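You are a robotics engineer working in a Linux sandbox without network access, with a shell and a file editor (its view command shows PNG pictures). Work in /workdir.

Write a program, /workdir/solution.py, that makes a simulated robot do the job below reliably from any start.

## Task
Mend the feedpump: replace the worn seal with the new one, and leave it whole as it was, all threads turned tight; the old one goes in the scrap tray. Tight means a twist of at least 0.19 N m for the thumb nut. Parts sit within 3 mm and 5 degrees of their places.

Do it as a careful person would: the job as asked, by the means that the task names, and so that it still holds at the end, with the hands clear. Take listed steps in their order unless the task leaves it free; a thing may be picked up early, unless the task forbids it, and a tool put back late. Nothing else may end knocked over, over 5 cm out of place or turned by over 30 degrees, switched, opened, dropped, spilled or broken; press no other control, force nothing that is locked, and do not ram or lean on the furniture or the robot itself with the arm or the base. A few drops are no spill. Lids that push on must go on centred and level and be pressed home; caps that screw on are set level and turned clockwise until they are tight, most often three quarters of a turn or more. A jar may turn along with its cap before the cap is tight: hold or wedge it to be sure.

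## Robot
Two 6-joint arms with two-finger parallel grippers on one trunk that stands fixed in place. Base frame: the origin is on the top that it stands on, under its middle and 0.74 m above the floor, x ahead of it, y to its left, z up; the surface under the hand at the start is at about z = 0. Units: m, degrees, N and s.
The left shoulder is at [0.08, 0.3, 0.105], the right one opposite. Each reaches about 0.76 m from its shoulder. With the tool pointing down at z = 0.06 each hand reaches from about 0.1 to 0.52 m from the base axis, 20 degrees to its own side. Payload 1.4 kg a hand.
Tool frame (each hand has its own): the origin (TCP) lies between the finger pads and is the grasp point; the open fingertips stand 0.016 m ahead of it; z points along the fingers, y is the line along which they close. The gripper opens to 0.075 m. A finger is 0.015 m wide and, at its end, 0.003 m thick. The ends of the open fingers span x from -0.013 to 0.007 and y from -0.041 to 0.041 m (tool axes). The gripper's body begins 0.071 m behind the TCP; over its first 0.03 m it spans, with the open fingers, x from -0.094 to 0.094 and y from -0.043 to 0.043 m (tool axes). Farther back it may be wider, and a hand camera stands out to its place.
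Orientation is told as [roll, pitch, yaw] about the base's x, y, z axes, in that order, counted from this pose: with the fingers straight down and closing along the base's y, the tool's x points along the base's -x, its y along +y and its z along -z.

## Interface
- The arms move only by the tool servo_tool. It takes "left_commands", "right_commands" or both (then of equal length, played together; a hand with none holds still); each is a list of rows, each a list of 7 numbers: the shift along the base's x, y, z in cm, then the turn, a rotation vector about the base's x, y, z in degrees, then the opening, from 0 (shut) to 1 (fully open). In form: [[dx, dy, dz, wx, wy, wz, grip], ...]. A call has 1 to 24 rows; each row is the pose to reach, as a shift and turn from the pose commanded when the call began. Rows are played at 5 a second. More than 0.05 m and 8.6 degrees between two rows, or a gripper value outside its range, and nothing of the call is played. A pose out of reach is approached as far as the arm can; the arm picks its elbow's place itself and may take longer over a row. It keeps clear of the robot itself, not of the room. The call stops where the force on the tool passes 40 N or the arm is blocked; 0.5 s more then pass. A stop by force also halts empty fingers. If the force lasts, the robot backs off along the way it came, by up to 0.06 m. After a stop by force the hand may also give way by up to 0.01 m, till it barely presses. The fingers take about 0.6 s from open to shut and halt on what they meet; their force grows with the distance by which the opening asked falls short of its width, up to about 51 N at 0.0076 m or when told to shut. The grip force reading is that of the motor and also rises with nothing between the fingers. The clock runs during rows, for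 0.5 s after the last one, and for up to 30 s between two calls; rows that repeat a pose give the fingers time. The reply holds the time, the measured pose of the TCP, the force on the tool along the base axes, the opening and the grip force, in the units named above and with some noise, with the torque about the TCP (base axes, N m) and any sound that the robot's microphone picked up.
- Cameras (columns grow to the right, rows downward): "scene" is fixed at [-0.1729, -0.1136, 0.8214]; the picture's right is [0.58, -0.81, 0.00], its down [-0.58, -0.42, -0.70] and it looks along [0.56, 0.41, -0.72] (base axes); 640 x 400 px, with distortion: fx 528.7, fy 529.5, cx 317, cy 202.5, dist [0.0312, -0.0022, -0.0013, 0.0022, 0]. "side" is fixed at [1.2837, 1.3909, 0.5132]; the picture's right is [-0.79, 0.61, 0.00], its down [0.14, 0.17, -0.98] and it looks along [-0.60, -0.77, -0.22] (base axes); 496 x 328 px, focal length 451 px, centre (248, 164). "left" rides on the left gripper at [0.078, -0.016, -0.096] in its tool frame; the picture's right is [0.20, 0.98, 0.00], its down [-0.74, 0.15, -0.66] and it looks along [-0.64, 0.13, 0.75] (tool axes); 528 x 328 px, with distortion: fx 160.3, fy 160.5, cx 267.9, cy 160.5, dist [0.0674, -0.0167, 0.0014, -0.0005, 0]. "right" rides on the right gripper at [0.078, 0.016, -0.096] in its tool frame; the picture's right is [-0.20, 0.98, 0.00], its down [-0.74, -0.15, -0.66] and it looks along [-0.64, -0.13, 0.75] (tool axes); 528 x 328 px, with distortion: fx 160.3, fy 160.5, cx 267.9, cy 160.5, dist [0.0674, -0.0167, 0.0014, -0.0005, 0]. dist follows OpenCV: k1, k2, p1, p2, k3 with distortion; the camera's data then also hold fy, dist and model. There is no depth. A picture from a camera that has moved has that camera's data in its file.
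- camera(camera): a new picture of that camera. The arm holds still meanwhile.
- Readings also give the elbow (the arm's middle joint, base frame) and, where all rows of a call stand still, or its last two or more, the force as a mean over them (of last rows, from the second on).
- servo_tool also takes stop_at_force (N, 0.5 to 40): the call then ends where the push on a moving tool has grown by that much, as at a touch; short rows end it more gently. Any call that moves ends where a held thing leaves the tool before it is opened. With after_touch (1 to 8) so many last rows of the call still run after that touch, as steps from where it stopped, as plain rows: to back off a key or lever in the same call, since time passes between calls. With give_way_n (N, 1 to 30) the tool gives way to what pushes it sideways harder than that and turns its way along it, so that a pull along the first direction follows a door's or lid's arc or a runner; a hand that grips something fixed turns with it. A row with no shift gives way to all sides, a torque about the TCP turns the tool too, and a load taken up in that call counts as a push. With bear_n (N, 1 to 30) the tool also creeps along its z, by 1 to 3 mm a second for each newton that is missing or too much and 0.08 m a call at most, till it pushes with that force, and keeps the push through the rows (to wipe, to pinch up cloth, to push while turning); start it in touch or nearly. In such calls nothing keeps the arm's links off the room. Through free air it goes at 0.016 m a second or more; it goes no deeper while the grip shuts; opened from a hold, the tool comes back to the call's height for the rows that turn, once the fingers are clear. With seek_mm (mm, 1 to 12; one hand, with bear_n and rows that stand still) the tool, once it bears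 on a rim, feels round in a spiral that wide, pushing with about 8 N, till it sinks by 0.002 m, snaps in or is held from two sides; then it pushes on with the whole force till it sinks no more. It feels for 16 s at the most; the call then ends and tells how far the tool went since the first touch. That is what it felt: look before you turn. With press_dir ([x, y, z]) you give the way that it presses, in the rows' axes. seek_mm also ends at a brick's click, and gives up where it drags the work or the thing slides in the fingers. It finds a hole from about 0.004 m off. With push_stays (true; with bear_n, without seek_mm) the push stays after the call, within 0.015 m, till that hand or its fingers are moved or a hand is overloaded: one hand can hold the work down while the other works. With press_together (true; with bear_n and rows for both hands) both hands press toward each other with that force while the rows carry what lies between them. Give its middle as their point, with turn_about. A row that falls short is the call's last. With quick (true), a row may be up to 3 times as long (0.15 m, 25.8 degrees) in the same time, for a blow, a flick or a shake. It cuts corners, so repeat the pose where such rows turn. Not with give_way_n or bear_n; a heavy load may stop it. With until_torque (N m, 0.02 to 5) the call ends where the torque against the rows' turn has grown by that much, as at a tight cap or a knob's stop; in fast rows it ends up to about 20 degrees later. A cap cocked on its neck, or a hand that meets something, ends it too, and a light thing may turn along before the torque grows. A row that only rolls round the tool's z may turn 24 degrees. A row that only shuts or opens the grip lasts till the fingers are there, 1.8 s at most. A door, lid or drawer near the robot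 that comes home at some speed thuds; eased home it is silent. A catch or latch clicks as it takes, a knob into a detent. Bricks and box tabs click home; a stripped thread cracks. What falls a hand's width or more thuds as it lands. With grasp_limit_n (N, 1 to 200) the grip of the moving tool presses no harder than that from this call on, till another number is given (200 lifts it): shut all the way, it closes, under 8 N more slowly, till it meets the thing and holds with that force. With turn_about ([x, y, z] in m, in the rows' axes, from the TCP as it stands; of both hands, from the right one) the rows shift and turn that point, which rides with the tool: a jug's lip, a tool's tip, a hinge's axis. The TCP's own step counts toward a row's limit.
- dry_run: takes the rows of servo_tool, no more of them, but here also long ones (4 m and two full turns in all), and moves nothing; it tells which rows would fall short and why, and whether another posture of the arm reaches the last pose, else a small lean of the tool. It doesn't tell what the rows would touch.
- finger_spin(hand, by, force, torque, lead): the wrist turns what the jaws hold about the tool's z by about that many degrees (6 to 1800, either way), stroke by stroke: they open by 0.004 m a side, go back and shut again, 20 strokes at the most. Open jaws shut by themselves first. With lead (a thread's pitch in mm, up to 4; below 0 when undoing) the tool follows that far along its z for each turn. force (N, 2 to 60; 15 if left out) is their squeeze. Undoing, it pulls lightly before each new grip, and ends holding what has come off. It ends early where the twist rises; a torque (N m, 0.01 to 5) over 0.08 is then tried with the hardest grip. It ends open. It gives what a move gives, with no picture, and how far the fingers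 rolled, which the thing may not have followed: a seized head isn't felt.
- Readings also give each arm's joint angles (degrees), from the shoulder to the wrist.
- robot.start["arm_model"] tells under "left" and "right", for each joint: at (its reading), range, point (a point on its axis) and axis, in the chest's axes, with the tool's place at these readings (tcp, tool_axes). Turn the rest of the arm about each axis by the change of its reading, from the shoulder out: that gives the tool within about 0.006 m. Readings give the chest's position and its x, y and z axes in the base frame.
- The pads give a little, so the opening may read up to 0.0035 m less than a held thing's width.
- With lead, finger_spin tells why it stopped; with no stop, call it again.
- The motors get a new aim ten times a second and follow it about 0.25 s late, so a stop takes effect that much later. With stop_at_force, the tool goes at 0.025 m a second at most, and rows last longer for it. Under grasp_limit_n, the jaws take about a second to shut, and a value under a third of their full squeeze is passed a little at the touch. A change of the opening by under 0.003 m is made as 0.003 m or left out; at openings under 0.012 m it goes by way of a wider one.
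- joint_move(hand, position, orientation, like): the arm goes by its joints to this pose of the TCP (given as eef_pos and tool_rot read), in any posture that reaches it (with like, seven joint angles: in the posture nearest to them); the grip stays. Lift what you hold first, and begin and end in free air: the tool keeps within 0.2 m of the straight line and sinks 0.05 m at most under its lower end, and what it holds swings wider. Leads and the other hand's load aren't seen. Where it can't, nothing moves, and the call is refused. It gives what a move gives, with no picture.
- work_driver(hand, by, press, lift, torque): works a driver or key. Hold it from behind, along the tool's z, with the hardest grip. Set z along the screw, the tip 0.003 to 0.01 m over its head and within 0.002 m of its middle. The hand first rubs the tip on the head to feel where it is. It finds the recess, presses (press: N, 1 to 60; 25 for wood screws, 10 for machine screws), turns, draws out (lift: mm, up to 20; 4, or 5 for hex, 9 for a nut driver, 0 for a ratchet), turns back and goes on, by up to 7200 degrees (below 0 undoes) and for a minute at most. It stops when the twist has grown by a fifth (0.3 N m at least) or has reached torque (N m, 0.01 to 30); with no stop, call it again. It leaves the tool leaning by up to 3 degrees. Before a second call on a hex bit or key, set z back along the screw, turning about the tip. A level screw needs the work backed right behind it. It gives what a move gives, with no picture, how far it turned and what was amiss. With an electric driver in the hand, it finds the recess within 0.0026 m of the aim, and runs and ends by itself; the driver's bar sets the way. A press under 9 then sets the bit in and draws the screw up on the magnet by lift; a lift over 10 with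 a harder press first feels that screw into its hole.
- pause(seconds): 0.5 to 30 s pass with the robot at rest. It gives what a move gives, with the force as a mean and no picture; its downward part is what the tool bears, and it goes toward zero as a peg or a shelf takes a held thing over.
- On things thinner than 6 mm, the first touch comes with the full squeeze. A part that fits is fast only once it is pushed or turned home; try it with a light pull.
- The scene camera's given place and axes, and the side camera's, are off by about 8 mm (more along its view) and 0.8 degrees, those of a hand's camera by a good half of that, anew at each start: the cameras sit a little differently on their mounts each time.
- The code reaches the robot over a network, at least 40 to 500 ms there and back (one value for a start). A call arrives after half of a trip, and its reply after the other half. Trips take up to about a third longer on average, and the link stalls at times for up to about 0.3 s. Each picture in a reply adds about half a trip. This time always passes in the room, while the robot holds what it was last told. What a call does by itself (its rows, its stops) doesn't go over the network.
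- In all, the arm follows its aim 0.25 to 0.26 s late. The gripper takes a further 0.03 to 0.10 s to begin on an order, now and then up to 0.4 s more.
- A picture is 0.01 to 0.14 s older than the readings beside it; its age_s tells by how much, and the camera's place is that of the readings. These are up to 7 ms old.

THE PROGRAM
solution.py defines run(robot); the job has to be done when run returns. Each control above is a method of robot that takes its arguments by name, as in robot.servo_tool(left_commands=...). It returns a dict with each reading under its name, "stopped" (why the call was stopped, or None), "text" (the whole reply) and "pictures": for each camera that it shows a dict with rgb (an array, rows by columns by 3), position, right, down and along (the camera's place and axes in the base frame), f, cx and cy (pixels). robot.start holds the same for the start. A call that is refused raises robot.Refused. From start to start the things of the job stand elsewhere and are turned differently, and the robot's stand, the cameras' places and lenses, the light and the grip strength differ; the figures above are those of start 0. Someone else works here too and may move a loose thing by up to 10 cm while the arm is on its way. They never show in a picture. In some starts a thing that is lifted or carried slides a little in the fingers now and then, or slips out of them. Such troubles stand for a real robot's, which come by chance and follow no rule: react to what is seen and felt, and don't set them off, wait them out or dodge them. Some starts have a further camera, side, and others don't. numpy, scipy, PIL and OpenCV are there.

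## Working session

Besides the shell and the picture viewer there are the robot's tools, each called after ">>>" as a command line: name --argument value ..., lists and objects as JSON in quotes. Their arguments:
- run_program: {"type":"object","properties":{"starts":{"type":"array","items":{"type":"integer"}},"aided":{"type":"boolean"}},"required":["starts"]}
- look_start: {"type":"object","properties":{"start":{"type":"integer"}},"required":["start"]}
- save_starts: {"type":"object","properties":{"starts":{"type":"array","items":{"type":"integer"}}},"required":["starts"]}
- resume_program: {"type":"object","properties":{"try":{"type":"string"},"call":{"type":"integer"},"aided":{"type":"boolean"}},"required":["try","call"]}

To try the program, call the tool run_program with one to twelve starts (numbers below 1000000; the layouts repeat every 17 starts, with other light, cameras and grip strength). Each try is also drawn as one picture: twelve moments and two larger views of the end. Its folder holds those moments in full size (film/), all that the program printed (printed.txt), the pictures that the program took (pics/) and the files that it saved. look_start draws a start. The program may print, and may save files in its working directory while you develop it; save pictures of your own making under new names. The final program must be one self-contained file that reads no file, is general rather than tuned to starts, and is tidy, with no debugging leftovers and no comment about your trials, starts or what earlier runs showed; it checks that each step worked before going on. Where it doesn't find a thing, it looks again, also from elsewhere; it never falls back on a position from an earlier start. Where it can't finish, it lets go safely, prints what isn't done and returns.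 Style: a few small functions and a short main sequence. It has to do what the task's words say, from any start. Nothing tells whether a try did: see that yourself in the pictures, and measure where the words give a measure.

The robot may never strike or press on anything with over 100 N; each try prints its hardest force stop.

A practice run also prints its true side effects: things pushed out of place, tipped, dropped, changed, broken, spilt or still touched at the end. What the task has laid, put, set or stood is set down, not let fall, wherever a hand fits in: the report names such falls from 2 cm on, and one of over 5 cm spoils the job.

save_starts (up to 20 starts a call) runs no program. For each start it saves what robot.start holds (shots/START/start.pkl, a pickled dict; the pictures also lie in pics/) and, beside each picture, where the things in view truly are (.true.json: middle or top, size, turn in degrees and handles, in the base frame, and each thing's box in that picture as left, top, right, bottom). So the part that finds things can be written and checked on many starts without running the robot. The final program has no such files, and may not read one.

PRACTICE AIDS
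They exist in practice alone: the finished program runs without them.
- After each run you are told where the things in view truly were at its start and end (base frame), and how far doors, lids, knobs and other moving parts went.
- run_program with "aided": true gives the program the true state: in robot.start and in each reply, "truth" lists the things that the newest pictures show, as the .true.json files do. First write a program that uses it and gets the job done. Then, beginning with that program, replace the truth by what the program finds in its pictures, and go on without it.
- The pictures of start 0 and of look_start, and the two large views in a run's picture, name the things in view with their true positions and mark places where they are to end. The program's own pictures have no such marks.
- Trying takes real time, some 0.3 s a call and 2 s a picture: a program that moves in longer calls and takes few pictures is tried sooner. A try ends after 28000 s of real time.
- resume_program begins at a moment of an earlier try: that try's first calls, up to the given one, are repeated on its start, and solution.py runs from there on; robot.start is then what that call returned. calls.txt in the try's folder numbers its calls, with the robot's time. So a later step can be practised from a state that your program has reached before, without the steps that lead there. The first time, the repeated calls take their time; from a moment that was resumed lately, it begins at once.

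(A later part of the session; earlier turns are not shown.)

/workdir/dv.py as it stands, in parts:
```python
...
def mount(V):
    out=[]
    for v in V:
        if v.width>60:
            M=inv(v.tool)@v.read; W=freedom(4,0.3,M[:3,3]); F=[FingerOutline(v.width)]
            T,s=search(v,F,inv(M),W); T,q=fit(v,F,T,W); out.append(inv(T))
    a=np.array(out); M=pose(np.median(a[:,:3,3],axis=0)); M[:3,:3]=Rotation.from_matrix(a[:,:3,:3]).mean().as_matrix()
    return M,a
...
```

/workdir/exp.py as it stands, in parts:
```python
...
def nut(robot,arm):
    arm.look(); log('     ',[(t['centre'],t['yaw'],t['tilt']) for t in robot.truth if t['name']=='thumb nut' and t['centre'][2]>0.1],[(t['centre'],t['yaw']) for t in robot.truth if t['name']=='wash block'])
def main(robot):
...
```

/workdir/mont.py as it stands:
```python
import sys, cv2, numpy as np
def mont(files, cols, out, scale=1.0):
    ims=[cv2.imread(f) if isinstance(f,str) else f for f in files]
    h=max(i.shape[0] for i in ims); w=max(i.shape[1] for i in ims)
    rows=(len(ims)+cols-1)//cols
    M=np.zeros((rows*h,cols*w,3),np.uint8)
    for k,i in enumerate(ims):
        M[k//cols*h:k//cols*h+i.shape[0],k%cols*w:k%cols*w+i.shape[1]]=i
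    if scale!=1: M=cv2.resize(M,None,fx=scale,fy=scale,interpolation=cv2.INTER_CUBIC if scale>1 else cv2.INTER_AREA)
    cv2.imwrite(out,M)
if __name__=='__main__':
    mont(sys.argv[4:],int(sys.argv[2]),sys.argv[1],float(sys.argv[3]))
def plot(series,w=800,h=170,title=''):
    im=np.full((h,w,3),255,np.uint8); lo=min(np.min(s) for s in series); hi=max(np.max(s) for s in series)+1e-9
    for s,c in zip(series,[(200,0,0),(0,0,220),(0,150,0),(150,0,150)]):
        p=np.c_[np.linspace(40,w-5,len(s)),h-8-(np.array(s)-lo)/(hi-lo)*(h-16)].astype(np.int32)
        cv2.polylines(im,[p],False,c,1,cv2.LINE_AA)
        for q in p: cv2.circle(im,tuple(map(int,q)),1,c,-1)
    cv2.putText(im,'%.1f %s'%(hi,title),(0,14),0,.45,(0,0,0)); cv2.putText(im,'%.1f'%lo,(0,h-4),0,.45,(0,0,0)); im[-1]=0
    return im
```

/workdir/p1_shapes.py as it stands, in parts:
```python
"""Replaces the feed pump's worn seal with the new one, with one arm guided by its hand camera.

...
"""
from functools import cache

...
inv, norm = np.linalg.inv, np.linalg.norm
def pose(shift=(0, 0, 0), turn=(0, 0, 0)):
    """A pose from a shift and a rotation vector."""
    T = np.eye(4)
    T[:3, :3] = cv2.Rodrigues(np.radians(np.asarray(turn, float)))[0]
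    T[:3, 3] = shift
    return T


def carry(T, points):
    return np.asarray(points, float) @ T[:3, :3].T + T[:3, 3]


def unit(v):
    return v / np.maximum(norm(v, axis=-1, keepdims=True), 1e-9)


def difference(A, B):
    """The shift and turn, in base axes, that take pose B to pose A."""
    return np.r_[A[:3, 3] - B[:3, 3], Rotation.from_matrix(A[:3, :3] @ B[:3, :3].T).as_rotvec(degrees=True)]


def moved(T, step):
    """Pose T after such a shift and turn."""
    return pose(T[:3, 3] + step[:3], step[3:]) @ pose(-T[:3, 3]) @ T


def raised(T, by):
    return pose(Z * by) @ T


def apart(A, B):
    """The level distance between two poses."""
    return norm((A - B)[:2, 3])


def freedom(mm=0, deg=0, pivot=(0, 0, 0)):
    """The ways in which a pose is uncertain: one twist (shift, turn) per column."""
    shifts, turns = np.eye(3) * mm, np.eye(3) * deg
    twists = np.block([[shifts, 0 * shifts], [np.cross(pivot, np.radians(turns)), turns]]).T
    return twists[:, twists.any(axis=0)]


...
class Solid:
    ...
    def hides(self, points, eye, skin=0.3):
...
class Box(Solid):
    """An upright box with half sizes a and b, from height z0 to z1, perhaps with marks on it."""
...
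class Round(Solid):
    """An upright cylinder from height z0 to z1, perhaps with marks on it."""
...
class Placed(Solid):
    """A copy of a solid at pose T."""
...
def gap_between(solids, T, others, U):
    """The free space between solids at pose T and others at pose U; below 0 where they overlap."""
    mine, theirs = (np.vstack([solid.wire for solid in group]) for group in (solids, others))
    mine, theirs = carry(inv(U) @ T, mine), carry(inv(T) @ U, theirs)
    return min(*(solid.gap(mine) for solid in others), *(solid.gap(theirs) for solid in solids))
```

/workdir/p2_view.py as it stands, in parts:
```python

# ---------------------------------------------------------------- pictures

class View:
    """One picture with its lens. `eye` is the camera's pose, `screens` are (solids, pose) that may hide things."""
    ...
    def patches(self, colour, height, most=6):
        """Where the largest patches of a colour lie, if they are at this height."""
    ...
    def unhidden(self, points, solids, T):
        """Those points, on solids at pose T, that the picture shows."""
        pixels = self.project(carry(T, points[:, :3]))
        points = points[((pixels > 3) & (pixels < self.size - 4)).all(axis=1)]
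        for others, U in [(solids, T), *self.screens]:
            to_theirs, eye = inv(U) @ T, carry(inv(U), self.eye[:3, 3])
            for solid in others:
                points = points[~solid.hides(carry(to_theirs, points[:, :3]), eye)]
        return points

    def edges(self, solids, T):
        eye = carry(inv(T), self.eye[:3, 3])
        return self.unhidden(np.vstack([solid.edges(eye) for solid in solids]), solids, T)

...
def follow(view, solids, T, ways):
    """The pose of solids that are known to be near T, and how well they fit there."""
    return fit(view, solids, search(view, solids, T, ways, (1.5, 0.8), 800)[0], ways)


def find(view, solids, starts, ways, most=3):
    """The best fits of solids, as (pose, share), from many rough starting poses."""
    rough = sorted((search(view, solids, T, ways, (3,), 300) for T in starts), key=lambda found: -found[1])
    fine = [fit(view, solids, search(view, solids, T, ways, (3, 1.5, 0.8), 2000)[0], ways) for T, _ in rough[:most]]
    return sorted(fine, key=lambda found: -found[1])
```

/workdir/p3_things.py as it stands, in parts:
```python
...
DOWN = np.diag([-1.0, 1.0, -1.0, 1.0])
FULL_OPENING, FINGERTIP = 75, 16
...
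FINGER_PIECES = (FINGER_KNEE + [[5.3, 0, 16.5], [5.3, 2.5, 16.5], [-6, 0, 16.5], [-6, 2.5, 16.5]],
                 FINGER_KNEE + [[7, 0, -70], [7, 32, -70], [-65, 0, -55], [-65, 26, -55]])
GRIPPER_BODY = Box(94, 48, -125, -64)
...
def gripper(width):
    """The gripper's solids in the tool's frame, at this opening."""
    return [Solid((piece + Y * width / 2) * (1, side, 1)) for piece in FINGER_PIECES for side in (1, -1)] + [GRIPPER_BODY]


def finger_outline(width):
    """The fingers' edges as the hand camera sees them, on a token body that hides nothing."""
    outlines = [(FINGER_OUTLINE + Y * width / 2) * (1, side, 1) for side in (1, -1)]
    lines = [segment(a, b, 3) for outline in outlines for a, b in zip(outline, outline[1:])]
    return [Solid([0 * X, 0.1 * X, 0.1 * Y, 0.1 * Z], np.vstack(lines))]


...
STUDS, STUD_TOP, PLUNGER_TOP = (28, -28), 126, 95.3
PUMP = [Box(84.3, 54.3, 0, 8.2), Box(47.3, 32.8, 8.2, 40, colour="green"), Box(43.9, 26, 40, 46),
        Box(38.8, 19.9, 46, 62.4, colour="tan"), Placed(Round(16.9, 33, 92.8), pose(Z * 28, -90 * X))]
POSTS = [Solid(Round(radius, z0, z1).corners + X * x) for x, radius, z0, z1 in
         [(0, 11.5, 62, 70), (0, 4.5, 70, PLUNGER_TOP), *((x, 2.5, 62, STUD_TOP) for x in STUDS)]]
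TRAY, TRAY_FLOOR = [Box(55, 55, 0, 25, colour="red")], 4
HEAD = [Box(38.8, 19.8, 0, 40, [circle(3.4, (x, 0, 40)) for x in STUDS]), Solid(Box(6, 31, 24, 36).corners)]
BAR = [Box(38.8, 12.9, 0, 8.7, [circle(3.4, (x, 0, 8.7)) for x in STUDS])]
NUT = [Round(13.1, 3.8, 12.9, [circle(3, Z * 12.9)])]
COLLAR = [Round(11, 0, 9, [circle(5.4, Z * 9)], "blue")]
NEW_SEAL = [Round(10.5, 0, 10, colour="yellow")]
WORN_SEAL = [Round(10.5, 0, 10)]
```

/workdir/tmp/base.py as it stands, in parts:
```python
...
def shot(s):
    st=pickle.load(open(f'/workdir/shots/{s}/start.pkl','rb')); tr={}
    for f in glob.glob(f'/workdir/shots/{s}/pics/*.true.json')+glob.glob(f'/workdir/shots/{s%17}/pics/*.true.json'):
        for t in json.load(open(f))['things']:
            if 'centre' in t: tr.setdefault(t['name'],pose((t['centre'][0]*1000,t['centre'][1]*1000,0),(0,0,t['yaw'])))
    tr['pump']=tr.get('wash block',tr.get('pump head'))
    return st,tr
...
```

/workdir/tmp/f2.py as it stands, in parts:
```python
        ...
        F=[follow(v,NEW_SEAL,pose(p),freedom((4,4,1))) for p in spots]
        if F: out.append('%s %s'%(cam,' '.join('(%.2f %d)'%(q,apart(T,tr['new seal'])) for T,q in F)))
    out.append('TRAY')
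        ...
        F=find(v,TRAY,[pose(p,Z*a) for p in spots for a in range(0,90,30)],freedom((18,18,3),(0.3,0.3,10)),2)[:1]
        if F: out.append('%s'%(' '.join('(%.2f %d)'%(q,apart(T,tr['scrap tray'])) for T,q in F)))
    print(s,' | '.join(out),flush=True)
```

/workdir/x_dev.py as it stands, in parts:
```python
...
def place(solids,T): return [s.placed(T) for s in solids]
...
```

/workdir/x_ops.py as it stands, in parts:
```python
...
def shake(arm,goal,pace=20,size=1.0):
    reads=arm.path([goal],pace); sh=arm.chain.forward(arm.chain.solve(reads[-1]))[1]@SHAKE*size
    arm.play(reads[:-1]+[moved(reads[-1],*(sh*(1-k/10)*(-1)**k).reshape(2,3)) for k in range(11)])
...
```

```bash
cd /workdir && python3 - <<'E'
s=open('p2_view.py').read()
s=s.replace("for others, U in [(solids, T), *self.screens]:","for others, U in [(solids, T)] + [screen for screen in self.screens if screen[0] is not solids]:")
open('p2_view.py','w').write(s)
E
cat >> p3_things.py <<'E'
NUT_REST = 117.4
ROBOT_FOOT = [Box(45, 105, 0, 10), Round(60, 0, 160)]
MAST = [Round(55, 0, 400)]


class Thing:
    """Something on the bench. `turns` are the headings to try when looking for it, `berth` the room to leave round it."""

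    def __init__(self, name, solids, turns=(0,), berth=22, at=None):
        self.name, self.solids, self.turns, self.berth, self.at = name, list(solids), turns, berth, at


class Part(Thing):
    """A part that sits at `seat` on the pump, round a post that ends at `post`. The fingers take it `hold` along its x."""

    def __init__(self, name, solids, width, seat, post, hold=0, leans=(0, 12, 24, 36), turns=(0,), berth=28):
        super().__init__(name, solids, turns, berth)
        self.width, self.seat, self.post, self.hold, self.leans = width, pose(seat), post, hold, leans
        self.round, self.height = isinstance(solids[0], Round), solids[0].corners[:, 2].max()
        self.seated = [Placed(solid, self.seat) for solid in solids]

    def grip(self, lean, turn=0, rise=0):
        """The tool's pose in the part's frame, with the fingers' lowest corner `rise` above the part's foot."""
        T = pose(turn=Z * turn) @ pose(X * self.hold, Z * 180) @ DOWN @ pose(turn=-lean * Y) @ pose(-FINGERTIP * Z)
        return raised(T, rise - carry(T, FINGER_PIECES[0])[:, 2].min())
E
cat > p4_arm.py <<'E'


# ---------------------------------------------------------------- the arm

JOINTS = [0, 1, 3, 4, 5, 6]
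SHAKE = np.array([0.8, 1.3, -1.3, 1.0, 1.0, 0.9])


class Setback(Exception):
    """Something is not as it should be, and the step has to begin again."""


class Chain:
    """The kinematics of one arm, in the base frame."""

    def __init__(self, start, hand):
        model, chest = start["arm_model"][hand], np.array(start["chest position"])
        self.at, self.range = np.array(model["at"])[JOINTS], np.array(model["range"])[JOINTS]
        self.points, self.axes = 1000 * (np.array(model["point"])[JOINTS] + chest), unit(np.array(model["axis"])[JOINTS])
        self.tool = pose(1000 * (model["tcp"] + chest))
        self.tool[:3, :3] = Rotation.from_matrix(np.array(model["tool_axes"]).T).as_matrix()
        self.shoulder = self.points[0] * (1, 1, 0)

    def forward(self, angles):
        """The tool's pose, and its shift and turn for a degree of each joint."""
        T, points, axes = np.eye(4), [], []
        for point, axis, angle in zip(self.points, self.axes, angles - self.at):
            points.append(carry(T, point))
            axes.append(T[:3, :3] @ axis)
            joint = pose(point, axis * angle)
            joint[:3, 3] -= joint[:3, :3] @ point
            T = T @ joint
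        T = T @ self.tool
        return T, np.c_[np.cross(np.radians(axes), T[:3, 3] - points), axes].T

    def solve(self, goal):
        """The joint angles for a tool pose; far beyond the joints' range if there are none."""
        angles = np.array([0, 20, 80, 80, 90, 0.0])
        for _ in range(30):
            T, J = self.forward(angles)
            miss = difference(goal, T)
            if np.abs(miss).max() < 0.002:
                return angles
            step = np.linalg.solve(J.T @ J + 1e-4 * np.eye(6), J.T @ miss)
            angles += step * min(1, 30 / np.abs(step).max())
        return np.full(6, 999.0)

    def margin(self, angles):
        """How many degrees the joints have left."""
        return min(np.min(angles - self.range[:, 0]), np.min(self.range[:, 1] - angles))


class Arm:
    """One arm. It takes true poses: `offsets` and `bias` correct its readings, `lead` makes up for its sag."""

    def __init__(self, robot, hand):
        self.robot, self.hand, self.chain = robot, hand, Chain(robot.start, hand)
        self.offsets, self.bias, self.lead, self.empty_lead = np.zeros((4, 6))
        self.note(robot.start)
        self.sent, self.aim, self.opening = self.read, self.angles, FULL_OPENING
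        self.mount = self.given_mount = inv(self.read) @ View(robot.start["pictures"][hand]).eye

    def note(self, reply):
        turn = Rotation.from_euler("xyz", reply[self.hand + "_tool_rot"], degrees=True).as_rotvec(degrees=True)
        self.read = pose(1000 * np.array(reply[self.hand + "_eef_pos"]), turn) @ DOWN
        self.angles = self.chain.solve(self.read)
        self.width, self.stopped = 1000 * reply[self.hand + "_width"], reply.get("stopped") or ""

    def pose_at(self, angles):
        return moved(self.chain.forward(angles + self.offsets)[0], self.bias)

    def angles_for(self, tool):
        return self.chain.solve(moved(tool, -self.bias)) - self.offsets

    @property
    def tool(self):
        return self.pose_at(self.angles)

    def margin(self, tool):
        return self.chain.margin(self.angles_for(tool))

    def above(self, point, height, swing=0):
        """The upright hand over a point, turned by swing from facing away from its shoulder."""
        x, y, _ = point - self.chain.shoulder
        return pose((*point[:2], height), Z * (np.degrees(np.arctan2(y, x)) + swing)) @ DOWN

    def leaned(self, tool, margin=2):
        """The pose, leaned about the fingertips and away from the shoulder as far as the wrist needs."""
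        tip = carry(tool, FINGERTIP * Z)
        axis = np.cross(unit((tip - self.chain.shoulder) * (1, 1, 0)), Z)
        leans = (pose(tip, axis * angle) @ pose(-tip) @ tool for angle in [*range(6), *range(6, 46, 3)])
        return next((T for T in leans if self.margin(T) > margin), tool)

    def play(self, way, openings=None, **options):
        """Runs through a list of joint angles, each with its opening."""
        if min(map(self.chain.margin, way)) < -3:
            raise Setback("a pose is out of reach")
        rows, last, longest = [], self.sent, np.array([45, 8.4]) * (3 if options.get("quick") else 1)
        for angles, opening in zip(way, openings or [self.opening] * len(way)):
            step = difference(self.chain.forward(angles + self.lead)[0], last)
            n = int(max(norm(step.reshape(2, 3), axis=1) / longest)) + 1
            rows += [(moved(last, step * k / n), opening) for k in range(1, n + 1)]
            last = rows[-1][0]
        for first in range(0, len(rows), 24):
            part = rows[first:first + 24]
            commands = [np.r_[difference(T, self.sent) * (0.1, 0.1, 0.1, 1, 1, 1), opening / FULL_OPENING].tolist() for T, opening in part]
            self.note(self.robot.servo_tool(**{self.hand + "_commands": commands}, **options))
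            (self.sent, self.opening), self.aim = part[-1], way[-1]
            if self.stopped:
                self.sent, self.aim, self.lead, self.empty_lead = self.read, self.angles, np.zeros(6), np.zeros(6)
                if "torque" not in self.stopped:
                    raise Setback(self.stopped)
                return

    def line(self, goal, pace):
        start = self.pose_at(self.aim)
        step = difference(goal, start)
        n = int(max(norm(step[:3]) / pace, norm(step[3:]) / 8.2)) + 1
        return [self.angles_for(moved(start, step * k / n)) for k in range(1, n + 1)]

    def move(self, goal, pace=25):
        self.play(self.line(goal, pace))

    def ease(self, goal, pace=12):
        """Goes straight to the goal and works the joints' friction off with a small fading shake."""
        way = self.line(goal, pace)
        self.play(way[:-1] + [way[-1] + SHAKE * (1 - k / 10) * (-1) ** k for k in range(11)])

    def settle(self, goal, within=1.0, pace=12):
        """Eases to a goal in free air till the hand is there."""
        for _ in range(3):
            self.ease(goal, pace)
            if norm(difference(goal, self.tool)) < within:
                return
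            self.lead = self.lead + np.clip(self.aim - self.angles, -3, 3)

    def touch_down(self, goal, deepest=15):
        """Lowers the hand past the goal till something bears it. Gives how high above the goal that is."""
        for depth in range(5, deepest + 1, 5):
            self.ease(raised(goal, -depth), pace=5)
            height = (self.tool - goal)[2, 3]
            if height > 2 - depth:
                break
        return height

    def shut(self):
        self.empty_lead = self.lead
        self.play([self.aim] * 2, [0, 0])

    def open(self, opening):
        """Stops pushing, then opens the fingers."""
        self.lead = self.empty_lead if self.opening == 0 else self.lead
        self.play([self.angles] * 3, [self.opening, opening, opening])

    def look(self):
        view = View(self.robot.camera(camera=self.hand)["pictures"][self.hand])
        self.angles = self.chain.solve(view.eye @ inv(self.given_mount))
        return view

    def find_mount(self):
        """Finds where the hand camera truly sits, from the open fingers in its picture."""
        view = self.look()
        view.eye = self.given_mount
        fingers, share = find(view, finger_outline(self.width), [np.eye(4)], freedom(4, 0.3, view.eye[:3, 3]))[0]
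        self.mount = inv(fingers) @ self.given_mount
        return share


class Survey:
    """Where the pump stands and how the arm's joints are off, from the sightings of the pump."""

    def __init__(self, arm, guess):
        self.arm, self.guess, self.sightings, self.values = arm, guess, [], np.r_[arm.offsets, 0, 0, 0]

    def pump(self, values):
        return moved(self.guess, np.r_[values[6:8], 0, 0, 0, values[8]])

    def add(self, tool):
        """Takes the tool's pose in the pump's frame, as just seen. Gives the pump's pose."""
        arm = self.arm
        self.sightings = self.sightings[:8] + self.sightings[8:][-11:] + [(arm.angles, tool)]

        def misses(values):
            pump = self.pump(values)
            return np.concatenate([difference(pump @ seen, arm.chain.forward(angles + values[:6])[0]) / (0.8, 0.8, 0.8, 0.2, 0.2, 0.2)
                                   for angles, seen in self.sightings] + [values / (1, 2.5, 2.5, 2.5, 2, 2, 20, 20, 5)])
        self.values = least_squares(misses, self.values, loss="soft_l1", max_nfev=8).x
        arm.offsets = self.values[:6]
        arm.bias = difference(self.pump(self.values) @ tool, arm.chain.forward(arm.angles + arm.offsets)[0])
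        return self.pump(self.values)
E
cat > p5_job.py <<'E'


# ---------------------------------------------------------------- seeing and moving about the bench

GOOD_FIT = 0.42
LYING = freedom((12, 12, 1), (0.3, 0.3, 10))


def sightings_of(view, thing, near, within):
    """Where a picture may show a thing that lies within some distance of a place: by its colour, or else by its edges."""
    painted = next((solid for solid in thing.solids if solid.colour), None)
    if painted:
        spots = view.patches(painted.colour, painted.corners[:, 2].mean())
    else:
        spots = [near[:3, 3] * (1, 1, 0) + (x, y, 0) for x in range(-120, 121, 24) for y in range(-120, 121, 24)]
    starts = [pose(spot, Z * turn) for spot in spots if apart(pose(spot), near) < within for turn in thing.turns]
    found = find(view, thing.solids, starts, LYING, most=4)
    return [(T, share) for T, share in found if share > GOOD_FIT and len(view.edges(thing.solids, T)) > 0.2 * len(thing.solids[0].lines)]


def upright(T, height=0):
    return pose((*T[:2, 3], height), Z * np.degrees(np.arctan2(T[1, 0], T[0, 0])))


class Bench:
    """What stands where, and the arm that works among it."""

    def __init__(self, robot):
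        self.robot, self.arm, self.held, self.grip = robot, None, None, None
        self.pump = Thing("pump", PUMP, range(0, 360, 30))
        self.tray = Thing("scrap tray", TRAY, range(0, 90, 30))
        self.nuts = [Part("thumb nut", NUT, 26, (x, 0, 111), STUD_TOP, leans=(0, 12, 24)) for x in STUDS]
        self.bar = Part("clamp bar", BAR, 26, Z * 102.1, STUD_TOP, 4, (15, 25), range(0, 180, 30))
        self.head = Part("pump head", HEAD, 40, Z * 62.2, STUD_TOP, 27, (20, 30), range(0, 180, 30))
        self.collar = Part("seal collar", COLLAR, 22, Z * 80, PLUNGER_TOP)
        self.worn_seal = Part("worn seal", WORN_SEAL, 21, Z * 70, PLUNGER_TOP)
        self.new_seal = Part("new seal", NEW_SEAL, 21, Z * 70, PLUNGER_TOP, berth=55)
        self.things = [self.pump, self.tray, self.new_seal]
        self.set_fitted([self.worn_seal, self.collar, self.head, self.bar, *self.nuts])

    def set_fitted(self, parts):
        self.fitted = parts
        self.pump.solids = PUMP + POSTS + [solid for part in parts for solid in part.seated]

    def hand(self, tool, opening):
        """The gripper and what it holds, as (solids, pose), with the tool at this pose."""
        return [(gripper(round(opening)), tool)] + ([(self.held.solids, tool @ inv(self.grip))] if self.held else [])

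    def others(self, but=None):
        return [(thing.solids, thing.at) for thing in self.things if thing.at is not None and thing is not but]

    def room(self, hand, but=None):
        return min(gap_between(*mine, *other) for mine in hand for other in self.others(but))

    def frame(self, view):
        view.eye = self.arm.tool @ self.arm.mount
        view.screens = self.hand(self.arm.tool, self.arm.width) + self.others()
        return view

    def look(self):
        return self.frame(self.arm.look())

    def sight(self, view, doubt=0.6):
        """Corrects the arm by the pump in a new picture, if it shows well."""
        pump, to_pump = self.pump, inv(self.pump.at)
        seen, share = follow(view, pump.solids, pump.at, freedom(1.5, 0.4, (to_pump @ self.arm.tool)[:3, 3]))
        if share < doubt:
            wider = find(view, pump.solids, [pump.at], freedom(8, 3, (to_pump @ view.eye)[:3, 3]))[0]
            seen, share = wider if wider[1] > share + 0.03 else (seen, share)
        if share < GOOD_FIT or len(view.edges(pump.solids, seen)) < 200:
            return False
        pump.at = self.survey.add(inv(seen) @ self.arm.tool)
        self.frame(view)
        return True

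    def see_pump(self):
        view = self.look()
        if not self.sight(view):
            self.arm.move(self.arm.leaned(raised(self.arm.tool, 30)))
            self.measure_pump()
            raise Setback("the pump was not where it had been")
        return view

    def spot_pump(self):
        """Finds the pump roughly, with any camera."""
        pictures = self.robot.start["pictures"]
        for _ in range(3):
            views = [View(picture) for picture in pictures.values()]
            found = [(share * min(1, len(view.edges(self.pump.solids, T)) / 500), T)
                     for view in views for T, share in sightings_of(view, self.pump, np.eye(4), 750)]
            if found:
                self.pump.at = upright(max(found, key=lambda one: one[0])[1])
                return views
            pictures = {name: self.robot.camera(camera=name)["pictures"][name] for name in pictures}
        raise Setback("the pump is nowhere to be seen")

    def measure_pump(self):
        """Looks at the pump from several sides, which also tells how the arm is off."""
        arm, pump, views = self.arm, self.pump, []
        for back, height, swing in [(50, 185, 0), (20, 170, 60), (0, 160, 0), (20, 165, -60), (0, 158, -100), (0, 158, 100)]:
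            middle = pump.at[:3, 3]
            self.travel(arm.leaned(arm.above(middle + back * unit(arm.chain.shoulder - middle), height, swing)), 12 if views else 30)
            view = self.look()
            if not views:
                found = sightings_of(view, pump, pump.at, 150)
                starts = [upright(T) @ pose(turn=Z * turn) for T, _ in found[:1] + [(pump.at, 0)] for turn in (0, 180)]
                fits = [find(view, pump.solids, [T], freedom(8, 3, (inv(T) @ view.eye)[:3, 3]))[0] for T in starts]
                seen, share = max(fits, key=lambda one: one[1])
                if share < GOOD_FIT:
                    continue
                self.survey = Survey(arm, upright(seen))
                pump.at = self.survey.add(inv(seen) @ arm.tool)
            if self.sight(self.frame(view), doubt=1):
                views.append(view)
        if len(views) < 4:
            raise Setback("the hand camera does not see the pump well")
        return views

    def lookouts(self, near):
        """New pictures of the bench: round a place, then from above the pump and from all round it."""
        arm, pump = self.arm, self.pump.at
        ring = [carry(pump, (x, y, 0)) for x, y in [(0, 0), (-130, -60), (130, -60), (0, -130), (-130, 20), (130, 20)]]
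        inward = near[:3, 3] + 30 * unit(arm.chain.shoulder - near[:3, 3])
        for point, height in [(inward, 100)] + [(point, 160) for point in ring]:
            for swing in (0, 90, -90):
                tool = arm.leaned(arm.above(point, height, swing))
                if arm.margin(tool) > 1 and self.room(self.hand(tool, arm.width)) > 12:
                    self.travel(tool)
                    view = self.look()
                    self.sight(view)
                    yield view

    def hunt(self, thing, near, views=()):
        """Looks for a thing till two pictures agree on its place."""
        thing.at, earlier = None, []
        for view in chain(views, self.lookouts(near)):
            found = [T for T, _ in sightings_of(view, thing, near, 450)]
            for T in found:
                if any(apart(T, U) < 20 for U in earlier):
                    thing.at = upright(T)
                    return
            earlier += found
        raise Setback(f"the {thing.name} is nowhere to be seen")

    def check(self, thing, view, mm):
        """Corrects the place of a thing on the bench, if the picture shows it there."""
        T, share = find(view, thing.solids, [thing.at], freedom((mm, mm, 0), (0, 0, 0 if len(thing.turns) == 1 else 2)))[0]
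        if share > GOOD_FIT:
            thing.at = T
        return share > GOOD_FIT

    def travel(self, goal, room=12):
        """Goes up, across at the lowest height that leaves this room, and down to the goal."""
        arm = self.arm
        start = arm.pose_at(arm.aim)
        for height in np.arange(max(start[2, 3], goal[2, 3]), 260, 8):
            up, over = (arm.leaned(raised(T, height - T[2, 3])) for T in (start, goal))
            ends = arm.angles_for(up), arm.angles_for(over)
            way = list(np.linspace(*ends, int(max(norm(difference(over, up)[3:]) / 7.5, apart(over, up) / 30)) + 2))
            if all(self.room(self.hand(arm.pose_at(angles), max(arm.width, arm.opening))) > room for angles in way):
                break
        if height > start[2, 3] + 1:
            arm.move(up)
        arm.play(way)
        if height > goal[2, 3] + 1:
            arm.move(goal)

    def comfort(self, part, at, grip, opening, lift):
        """How well a grip on a part at this pose suits: room round the hand, joint travel left and a free view. At most 0."""
        arm, tool = self.arm, at @ grip
        angles = arm.angles_for(tool)
        reach = min(arm.chain.margin(angles), arm.margin(raised(tool, lift)) + 4)
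        if reach < 1:
            return -99
        room = min(self.room([(gripper(opening), raised(tool, up))], but=part) for up in (0, 12))
        room = min(room, carry(tool, GRIPPER_BODY.corners)[:, 2].min() - 10)
        eye = carry(inv(self.pump.at) @ tool, arm.mount[:3, 3])
        top = carry(inv(self.pump.at) @ at, [(0, 0, part.height)])
        hidden = any(solid.hides(top, eye)[0] for solid in PUMP)
        return min(room - 6, 0) + min(reach - 10, 0) / 3 - 3 * hidden - abs(angles - arm.aim)[5] / 400

    def best_turn(self, part, at, grip, lift):
        """The pose at which to put a part down, turned as suits the hand if the part is round; and how well that suits."""
        options = [at @ pose(turn=Z * turn) for turn in (range(0, 360, 15) if part.round else [0])]
        return max(((T, self.comfort(part, T, grip, part.width + 12, lift)) for T in options), key=lambda one: one[1])

    def best_grip(self, part, at, rise, lift):
        """The grip for a part at this pose that also serves at its seat, and the shift sideways that leaves most room."""
        options = []
        for lean in part.leans:
            for turn in range(0, 360, 15 if part.round else 180):
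                grip = part.grip(lean, turn, rise)
                if turn == 0 or not part.round:
                    later = self.best_turn(part, self.pump.at @ part.seat, grip, part.post - part.seat[2, 3])[1]
                options += [(self.comfort(part, at, T, part.width + 12, lift) + later / 3 - lean / 20 - abs(side) / 3, T)
                            for side in (0, -3.5, 3.5) for T in [grip @ pose(Y * side)]]
            score, grip = max(options, key=lambda one: one[0])
            if score > -0.7 - lean / 20:
                break
        if score < -20:
            raise Setback(f"the {part.name} is out of reach")
        return grip

    def free_spot(self, part):
        """The nearest clear place on the bench, beside or before the pump, where the held part can be put down."""
        for spot in sorted(((x, y, 0) for x in range(-240, 241, 20) for y in range(-200, 21, 20)), key=norm):
            at = self.pump.at @ pose(spot)
            if all(gap_between(part.solids, at, thing.solids, thing.at) > thing.berth for thing in self.things if thing.at is not None):
                at, comfort = self.best_turn(part, at, self.grip, 40)
                if comfort > -1:
                    return at
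        raise Setback(f"there is no room for the {part.name}")


# ---------------------------------------------------------------- the job

TURNING_HEIGHT, SWEEP = 132, 105
SNUG, TIGHT = 0.2, (0.35, 0.28)
FEELING = [(0, 0)] + [(r * np.cos(a), r * np.sin(a)) for r in (2, 4) for a in np.arange(6) * np.pi / 3]


class Job(Bench):
    def begin(self):
        """Picks the arm, and finds the pump, the tray and the new seal."""
        if self.arm is None:
            self.spot_pump()
            arms = sorted((Arm(self.robot, hand) for hand in ("left", "right")), key=lambda arm: norm(arm.chain.shoulder - self.pump.at[:3, 3]))
            self.things += [Thing("foot", ROBOT_FOOT, at=pose(arm.chain.shoulder)) for arm in arms]
            self.things += [Thing("mast", MAST, at=np.eye(4)), Thing("other hand", gripper(FULL_OPENING), at=arms[1].tool)]
            self.arm = arms[0]
        self.arm.move(self.arm.leaned(raised(self.arm.tool, 185 - self.arm.tool[2, 3])))
        if self.arm.find_mount() < GOOD_FIT:
            raise Setback("the hand camera does not see its fingers well")
        views = self.measure_pump()
        for thing in (self.tray, self.new_seal):
            self.hunt(thing, self.pump.at, views)

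    def approach(self, tool, opening):
        self.arm.opening = opening
        self.travel(tool, 8)
        self.arm.settle(tool, 2)

    def hold(self, part, at):
        """Shuts the fingers on a part at this pose."""
        arm = self.arm
        arm.shut()
        if abs(arm.width + 1 - part.width) > 3:
            arm.open(part.width + 12)
            arm.move(arm.leaned(raised(arm.tool, part.height + 15)))
            raise Setback(f"the fingers missed the {part.name}")
        self.held, self.grip = part, inv(at) @ arm.tool
        self.grip = self.grip @ pose(Y * carry(inv(self.grip), 0 * X)[1])
        self.things = [thing for thing in self.things if thing is not part]
        self.set_fitted([other for other in self.fitted if other is not part])

    def lift(self, by):
        """Lifts the held part straight up and makes up for its weight."""
        arm = self.arm
        goal = arm.leaned(raised(arm.pose_at(arm.aim), by))
        arm.move(goal, pace=8)
        if (goal - arm.tool)[2, 3] > 5:
            arm.settle(goal, 3)
        self.still_held()

    def still_held(self):
        if self.held and self.arm.width < self.held.width - 5:
            raise Setback(f"the {self.held.name} slipped from the fingers")

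    def let_go(self):
        arm, part = self.arm, self.held
        arm.open(part.width + 12)
        self.held = None
        arm.move(arm.leaned(raised(arm.tool, part.height + 12)), pace=10)

    def take_off(self, part):
        """Takes a part off the pump."""
        arm, clear = self.arm, part.post + 12 - part.seat[2, 3]
        fitted = self.fitted
        self.set_fitted([other for other in fitted if other is not part])
        grip = self.best_grip(part, self.pump.at @ part.seat, 2, clear)
        self.set_fitted(fitted)
        self.approach(arm.leaned(raised(self.pump.at @ part.seat @ grip, part.height + 10)), part.width + 12)
        self.see_pump()
        arm.settle(self.pump.at @ part.seat @ grip, 1.5, pace=8)
        self.hold(part, self.pump.at @ part.seat)
        self.lift(clear)

    def pick_up(self, part):
        """Takes a part off the bench, with the fingertips down on the bench so that its height in them is known."""
        arm, hover = self.arm, part.height + 15
        for _ in range(4):
            planned, grip = part.at, self.best_grip(part, part.at, 0, hover)
            self.approach(arm.leaned(raised(planned @ grip, hover)), part.width + 12)
            view = self.look()
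            self.sight(view)
            if not self.check(part, view, 8):
                self.hunt(part, planned, [view])
            elif apart(part.at, planned) < 12:
                break
        else:
            raise Setback(f"the {part.name} does not stay put")
        grip = self.best_grip(part, part.at, 0, hover) if self.room([(gripper(part.width + 12), part.at @ grip)], part) < 4 else grip
        floor = arm.touch_down(part.at @ grip)
        part.at = raised(part.at, floor)
        seen = self.check(part, self.look(), 2)
        at, part.at = part.at, upright(part.at)
        if not seen or abs(floor) > 7:
            arm.move(raised(arm.tool, hover))
            raise Setback(f"the fingers did not get down beside the {part.name}")
        arm.ease(raised(at @ grip, -1))
        self.hold(part, at)
        self.lift(20)

    def set_down(self, part, at):
        arm = self.arm
        self.travel(arm.leaned(raised(at @ self.grip, 15)))
        arm.settle(raised(at @ self.grip, 10), 3)
        self.still_held()
        if not -9 < arm.touch_down(at @ self.grip) < 6:
            arm.move(raised(arm.tool, 20))
            self.things.append(Thing("bad spot", part.solids, at=at))
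            raise Setback(f"the {part.name} would not stand there")
        self.still_held()
        part.at = upright(arm.tool @ inv(self.grip), at[2, 3])
        self.things.append(part)
        self.let_go()

    def align(self, part, seat):
        """Brings the held part just over its post, by a picture that shows both."""
        arm, grip = self.arm, self.grip
        over = raised(seat, part.post + 3 - seat[2, 3])
        ways = freedom((2, 2, 0.1), (1, 1, 0)) if part.round else freedom((2, 2, 1), 1.5)
        self.travel(arm.leaned(raised(self.pump.at @ over @ grip, 8)), 8)
        for _ in range(4):
            arm.settle(arm.leaned(self.pump.at @ over @ self.grip), 1.5)
            self.still_held()
            view = self.see_pump()
            at, share = follow(view, part.solids, arm.tool @ inv(grip), ways)
            if share > GOOD_FIT:
                self.grip = inv(at) @ arm.tool
            if apart(at, self.pump.at @ over) < 1.2:
                break
        return over

    def put_on(self, part, rest):
        """Sets the held part over its post and lowers it till it rests at this height."""
        arm = self.arm
        seat = inv(self.pump.at) @ self.best_turn(part, self.pump.at @ part.seat, self.grip, part.post - part.seat[2, 3])[0]
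        over = self.align(part, seat)
        for x, y in FEELING:
            arm.ease(arm.leaned(pose((x, y, -10)) @ self.pump.at @ over @ self.grip), pace=5)
            self.still_held()
            if (arm.tool @ inv(self.grip))[2, 3] < part.post - 3.5:
                break
        else:
            self.lift(15)
            raise Setback(f"the {part.name} did not go on")
        height = arm.touch_down(self.pump.at @ raised(seat, rest - seat[2, 3]) @ self.grip, 10)
        self.still_held()
        if abs(height) > 2.5:
            self.lift(part.post + 12 - rest)
            raise Setback(f"the {part.name} did not come to rest at its seat")
        self.set_fitted(self.fitted + [part])
        self.let_go()

    def round_nut(self, nut, swings, height=TURNING_HEIGHT):
        """The joint angles that turn the hand about a nut through these swings, following its thread."""
        arm, centre = self.arm, (self.pump.at @ nut.seat)[:3, 3]
        return [arm.angles_for(arm.leaned(arm.above(centre, height + swing / 200, swing), 0.5)) for swing in swings]

    def surround(self, nut, swing):
        """Puts the open fingers round a nut."""
        arm = self.arm
        self.approach(arm.leaned(raised(arm.pose_at(self.round_nut(nut, [swing])[0]), 24)), 38)
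        self.see_pump()
        arm.settle(arm.pose_at(self.round_nut(nut, [swing])[0]), 1.5)

    def unscrew(self, nut):
        """Turns a nut stroke by stroke till a light pull lifts it, and takes it off."""
        arm = self.arm
        self.surround(nut, -SWEEP)
        way = self.round_nut(nut, np.linspace(-SWEEP, SWEEP, 10))
        last = self.round_nut(nut, np.linspace(-SWEEP, -12, 5), NUT_REST + FINGERTIP + 2.5)
        for stroke in range(24):
            arm.play(way[:1] + way + way[-1:] + way[::-1], [38] + [20] * 11 + [38] * 10, quick=True)
            if stroke >= 10:
                arm.play(last[:1] + last + last[-1:], [38] + [20] * 6, quick=True)
                before = arm.tool
                arm.move(arm.leaned(raised(arm.pose_at(arm.aim), 10)), pace=4)
                if (arm.tool - before)[2, 3] > 4:
                    self.hold(nut, raised(self.pump.at @ nut.seat, NUT_REST - nut.seat[2, 3] + (arm.tool - before)[2, 3]))
                    return self.lift(12)
                arm.play(last[-1:] + last[::-1], [20] + [38] * 5, quick=True)
        raise Setback("a thumb nut does not come off")

    def twist_home(self, nut):
        """Turns a nut slowly with the hardest grip. Tells whether the twist rose to a tight one."""
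        arm = self.arm
        way = self.round_nut(nut, np.arange(40, -41, -5))
        for torque in TIGHT:
            arm.play(way[:1] * 2, quick=True)
            arm.shut()
            gripped = arm.width > nut.width - 4
            arm.play(way, until_torque=torque)
            tight = gripped and "torque" in arm.stopped
            arm.open(38)
            if tight:
                return True
        return False

    def screw_down(self, nut):
        arm = self.arm
        self.surround(nut, SWEEP)
        way = self.round_nut(nut, np.linspace(SWEEP, -SWEEP, 10))
        for _ in range(24):
            arm.play(way[:1] + way, [38] + [20] * 10, quick=True, until_torque=SNUG)
            if arm.stopped:
                arm.open(38)
                if self.twist_home(nut):
                    return self.check_nut(nut)
            back = [angles for angles in way[::-1] if (angles - arm.aim)[5] * (way[0] - way[-1])[5] >= 0]
            arm.play([arm.aim] + (back or way[:1]), [arm.opening] + [38] * max(len(back), 1), quick=True)
        raise Setback("a thumb nut does not bite")

    def check_nut(self, nut):
        """Makes sure by a picture that a nut is right down on the bar."""
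        arm = self.arm
        arm.move(arm.leaned(raised(arm.tool, 24)))
        view = self.see_pump()
        view.screens = self.hand(arm.tool, arm.width)
        seat = self.pump.at @ nut.seat
        at, share = find(view, nut.solids, [raised(seat, 3)], freedom((0.3, 0.3, 3)))[0]
        if share > GOOD_FIT and (at - seat)[2, 3] > 3:
            raise Setback("a thumb nut jams above the bar")

    def take(self, part):
        if part is self.held:
            return
        if part not in self.fitted:
            self.pick_up(part)
        elif part in self.nuts:
            self.unscrew(part)
        else:
            self.take_off(part)

    def put_aside(self, part):
        self.take(part)
        self.set_down(part, self.free_spot(part))

    def scrap(self, part):
        arm, tray = self.arm, self.tray
        self.take(part)
        for _ in range(3):
            at = self.best_turn(part, raised(tray.at, TRAY_FLOOR), self.grip, 60, )[0]
            self.travel(arm.leaned(raised(at @ self.grip, 70)))
            view = self.look()
            if not self.check(tray, view, 8):
                self.hunt(tray, tray.at, [view])
            elif apart(tray.at, at) < 15:
                return self.set_down(part, at)
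        raise Setback("the scrap tray does not stay put")

    def fit(self, part):
        if part not in self.fitted:
            self.take(part)
            self.put_on(part, NUT_REST if part in self.nuts else part.seat[2, 3])

    def tighten(self, nut):
        self.surround(nut, 40)
        if not self.twist_home(nut):
            return self.screw_down(nut)
        self.check_nut(nut)

    def withdraw(self):
        arm = self.arm
        middle = self.pump.at[:3, 3]
        self.travel(arm.leaned(arm.above(middle + 70 * unit(arm.chain.shoulder - middle), 190)))

    def steps(self):
        first, second = self.nuts
        return ([("find the things", self.begin)]
                + [(f"take off the {part.name}", partial(self.put_aside, part)) for part in (first, second, self.bar, self.head, self.collar)]
                + [("scrap the worn seal", partial(self.scrap, self.worn_seal))]
                + [(f"fit the {part.name}", partial(self.fit, part)) for part in (self.new_seal, self.collar, self.head, self.bar)]
                + [step for nut in (second, first) for step in [("fit a thumb nut", partial(self.fit, nut)), ("screw it down", partial(self.screw_down, nut))]]
                + [("tighten the other nut again", partial(self.tighten, second)), ("take the hand away", self.withdraw)])
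E
sed -i 's/^from functools import cache$/from functools import cache, partial\nfrom itertools import chain/' p1_shapes.py
cat > tmp/g1.py <<'E'
exec(open('/workdir/tmp/base.py').read())
class R: pass
for s in map(int,sys.argv[1:]):
    st,tr=shot(s); r=R(); r.start=st; j=Job(r); t0=time.time()
    j.spot_pump(); e=difference(j.pump.at,tr['pump'])[[0,1,5]]; j.pump.at=tr['pump']; j.tray.at=tr['scrap tray']; j.new_seal.at=tr['new seal']
    arms = sorted((Arm(r, hand) for hand in ("left", "right")), key=lambda arm: norm(arm.chain.shoulder - j.pump.at[:3, 3]))
    j.things += [Thing("foot", ROBOT_FOOT, at=pose(arm.chain.shoulder)) for arm in arms]+[Thing("mast", MAST, at=np.eye(4)), Thing("other hand", gripper(FULL_OPENING), at=arms[1].tool)]
    j.arm=arm=arms[0]; out=[]
    def desc(at,g):
        T=inv(j.pump.at)@at@g; return 'yaw %d lean %d'%(np.degrees(np.arctan2(-T[0,1],T[1,1])),np.degrees(np.arccos(min(1,-T[2,2]))))
    sw=[round(arm.chain.margin(q)) for n in j.nuts for q in j.round_nut(n,[-SWEEP,0,SWEEP])]
    for p in j.nuts+[j.bar,j.head,j.collar,j.worn_seal]:
        j.set_fitted([o for o in j.fitted if o is not p]); j.grip=j.best_grip(p,j.pump.at@p.seat,2,p.post+12-p.seat[2,3]); j.held=p
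        if p is j.worn_seal: break
        p.at=j.free_spot(p); out.append('%s'%(inv(j.pump.at)@p.at)[:2,3].round().astype(int)); j.things.append(p)
    j.held=None; g=j.best_grip(j.new_seal,j.new_seal.at,0,25)
    print(s,e.round(),sw,' '.join(out),'| seal',desc(j.new_seal.at,g),'room %.1f'%j.room([(gripper(33),j.new_seal.at@g)],j.new_seal),'margin %d'%arm.margin(j.new_seal.at@g),'side',inv(g)[1,3].round(1),'%.0fs'%(time.time()-t0),flush=True)
E
export OMP_NUM_THREADS=1; (python3 tmp/g1.py $(seq 0 8) > tmp/o1 2>&1 & python3 tmp/g1.py $(seq 9 16) > tmp/o2 2>&1; wait); cat tmp/o1 tmp/o2
```

```text
0 [-19.  11.   1.] [11, 8, 10, 9, 4, 9] [   0 -100] [ -60 -100] [  80 -100] [-160  -80] [-120    0] | seal yaw 94 lean 0 room 9.9 margin 20 side 0.0 9s
1 [   3.   -9. -177.] [11, 10, 11, 11, 9, 11] [   0 -100] [ -60 -100] [  80 -100] [-120 -180] [-120    0] | seal yaw 147 lean 0 room 40.5 margin 29 side -0.0 9s
2 [-13.  -3.   0.] [11, 10, 11, 11, 9, 11] [   0 -100] [  60 -100] [ 140 -100] [-220    0] [-120    0] | seal yaw 142 lean 0 room 18.4 margin 35 side 0.0 7s
3 [ 6.  3. -2.] [11, 9, 11, 10, 7, 10] [   0 -100] [ -60 -100] [  80 -100] [ -60 -180] [  20 -160] | seal yaw 141 lean 0 room 20.0 margin 24 side -0.0 9s
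4 [14.  2.  1.] [11, 10, 11, 11, 9, 11] [   0 -100] [ -60 -100] [  80 -100] [-140 -100] [-120    0] | seal yaw 129 lean 0 room 18.1 margin 17 side -0.0 8s
5 [ 9. -6.  0.] [11, 10, 11, 11, 9, 11] [   0 -100] [ -60 -100] [  80 -100] [-140 -100] [   0 -160] | seal yaw -162 lean 0 room 8.2 margin 30 side 0.0 8s
6 [ 6. -2. -1.] [11, 8, 10, 9, 4, 9] [ -40 -100] [-120    0] [-120 -100] [ -20 -180] [-160  -40] | seal yaw 164 lean 0 room 9.5 margin 37 side 0.0 7s
7 [   4.   -5. -179.] [11, 10, 11, 11, 9, 11] [   0 -100] [ -60 -100] [  80 -120] [-140 -100] [-120    0] | seal yaw 180 lean 24 room 3.4 margin 24 side -0.0 10s
8 [ 1. -2. -0.] [11, 10, 11, 11, 7, 10] [  40 -100] [-120    0] [-160  -80] [-200   20] [ 100 -100] | seal yaw 158 lean 0 room 22.7 margin 35 side -0.0 9s
9 [-6. -8. -0.] [11, 10, 11, 11, 9, 11] [   0 -100] [ -60 -100] [  80 -100] [-140 -100] [-120    0] | seal yaw 133 lean 0 room 19.6 margin 16 side 0.0 8s
10 [ 1. -8. -1.] [11, 11, 10, 11, 9, 11] [ -60 -100] [-120    0] [   0 -160] [-160  -80] [ 100 -100] | seal yaw 108 lean 24 room 8.3 margin 30 side 0.0 10s
11 [-5.  5.  0.] [11, 9, 11, 10, 7, 10] [   0 -100] [ -60 -100] [  80 -100] [-160  -80] [-120    0] | seal yaw 66 lean 0 room 27.0 margin 12 side -0.0 10s
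12 [23. -7. -1.] [11, 9, 11, 10, 7, 10] [   0 -100] [ -60 -100] [  80 -100] [-200  -20] [-120    0] | seal yaw 164 lean 0 room 45.9 margin 32 side 0.0 7s
13 [  15.   -7. -175.] [11, 10, 11, 11, 9, 11] [   0 -100] [ -60 -100] [  80 -100] [-140 -100] [-120    0] | seal yaw 168 lean 0 room -3.9 margin 30 side -0.0 11s
14 [1. 7. 1.] [11, 11, 11, 11, 10, 11] [   0 -100] [ -60 -100] [  80 -100] [-140 -100] [-120    0] | seal yaw 115 lean 0 room 34.3 margin 15 side 0.0 8s
Traceback (most recent call last):
  File "/workdir/tmp/g1.py", line 15, in <module>
    p.at=j.free_spot(p); out.append('%s'%(inv(j.pump.at)@p.at)[:2,3].round().astype(int)); j.things.append(p)
         ~~~~~~~~~~~^^^
  File "<string>", line 212, in free_spot
Setback: there is no room for the pump head
```

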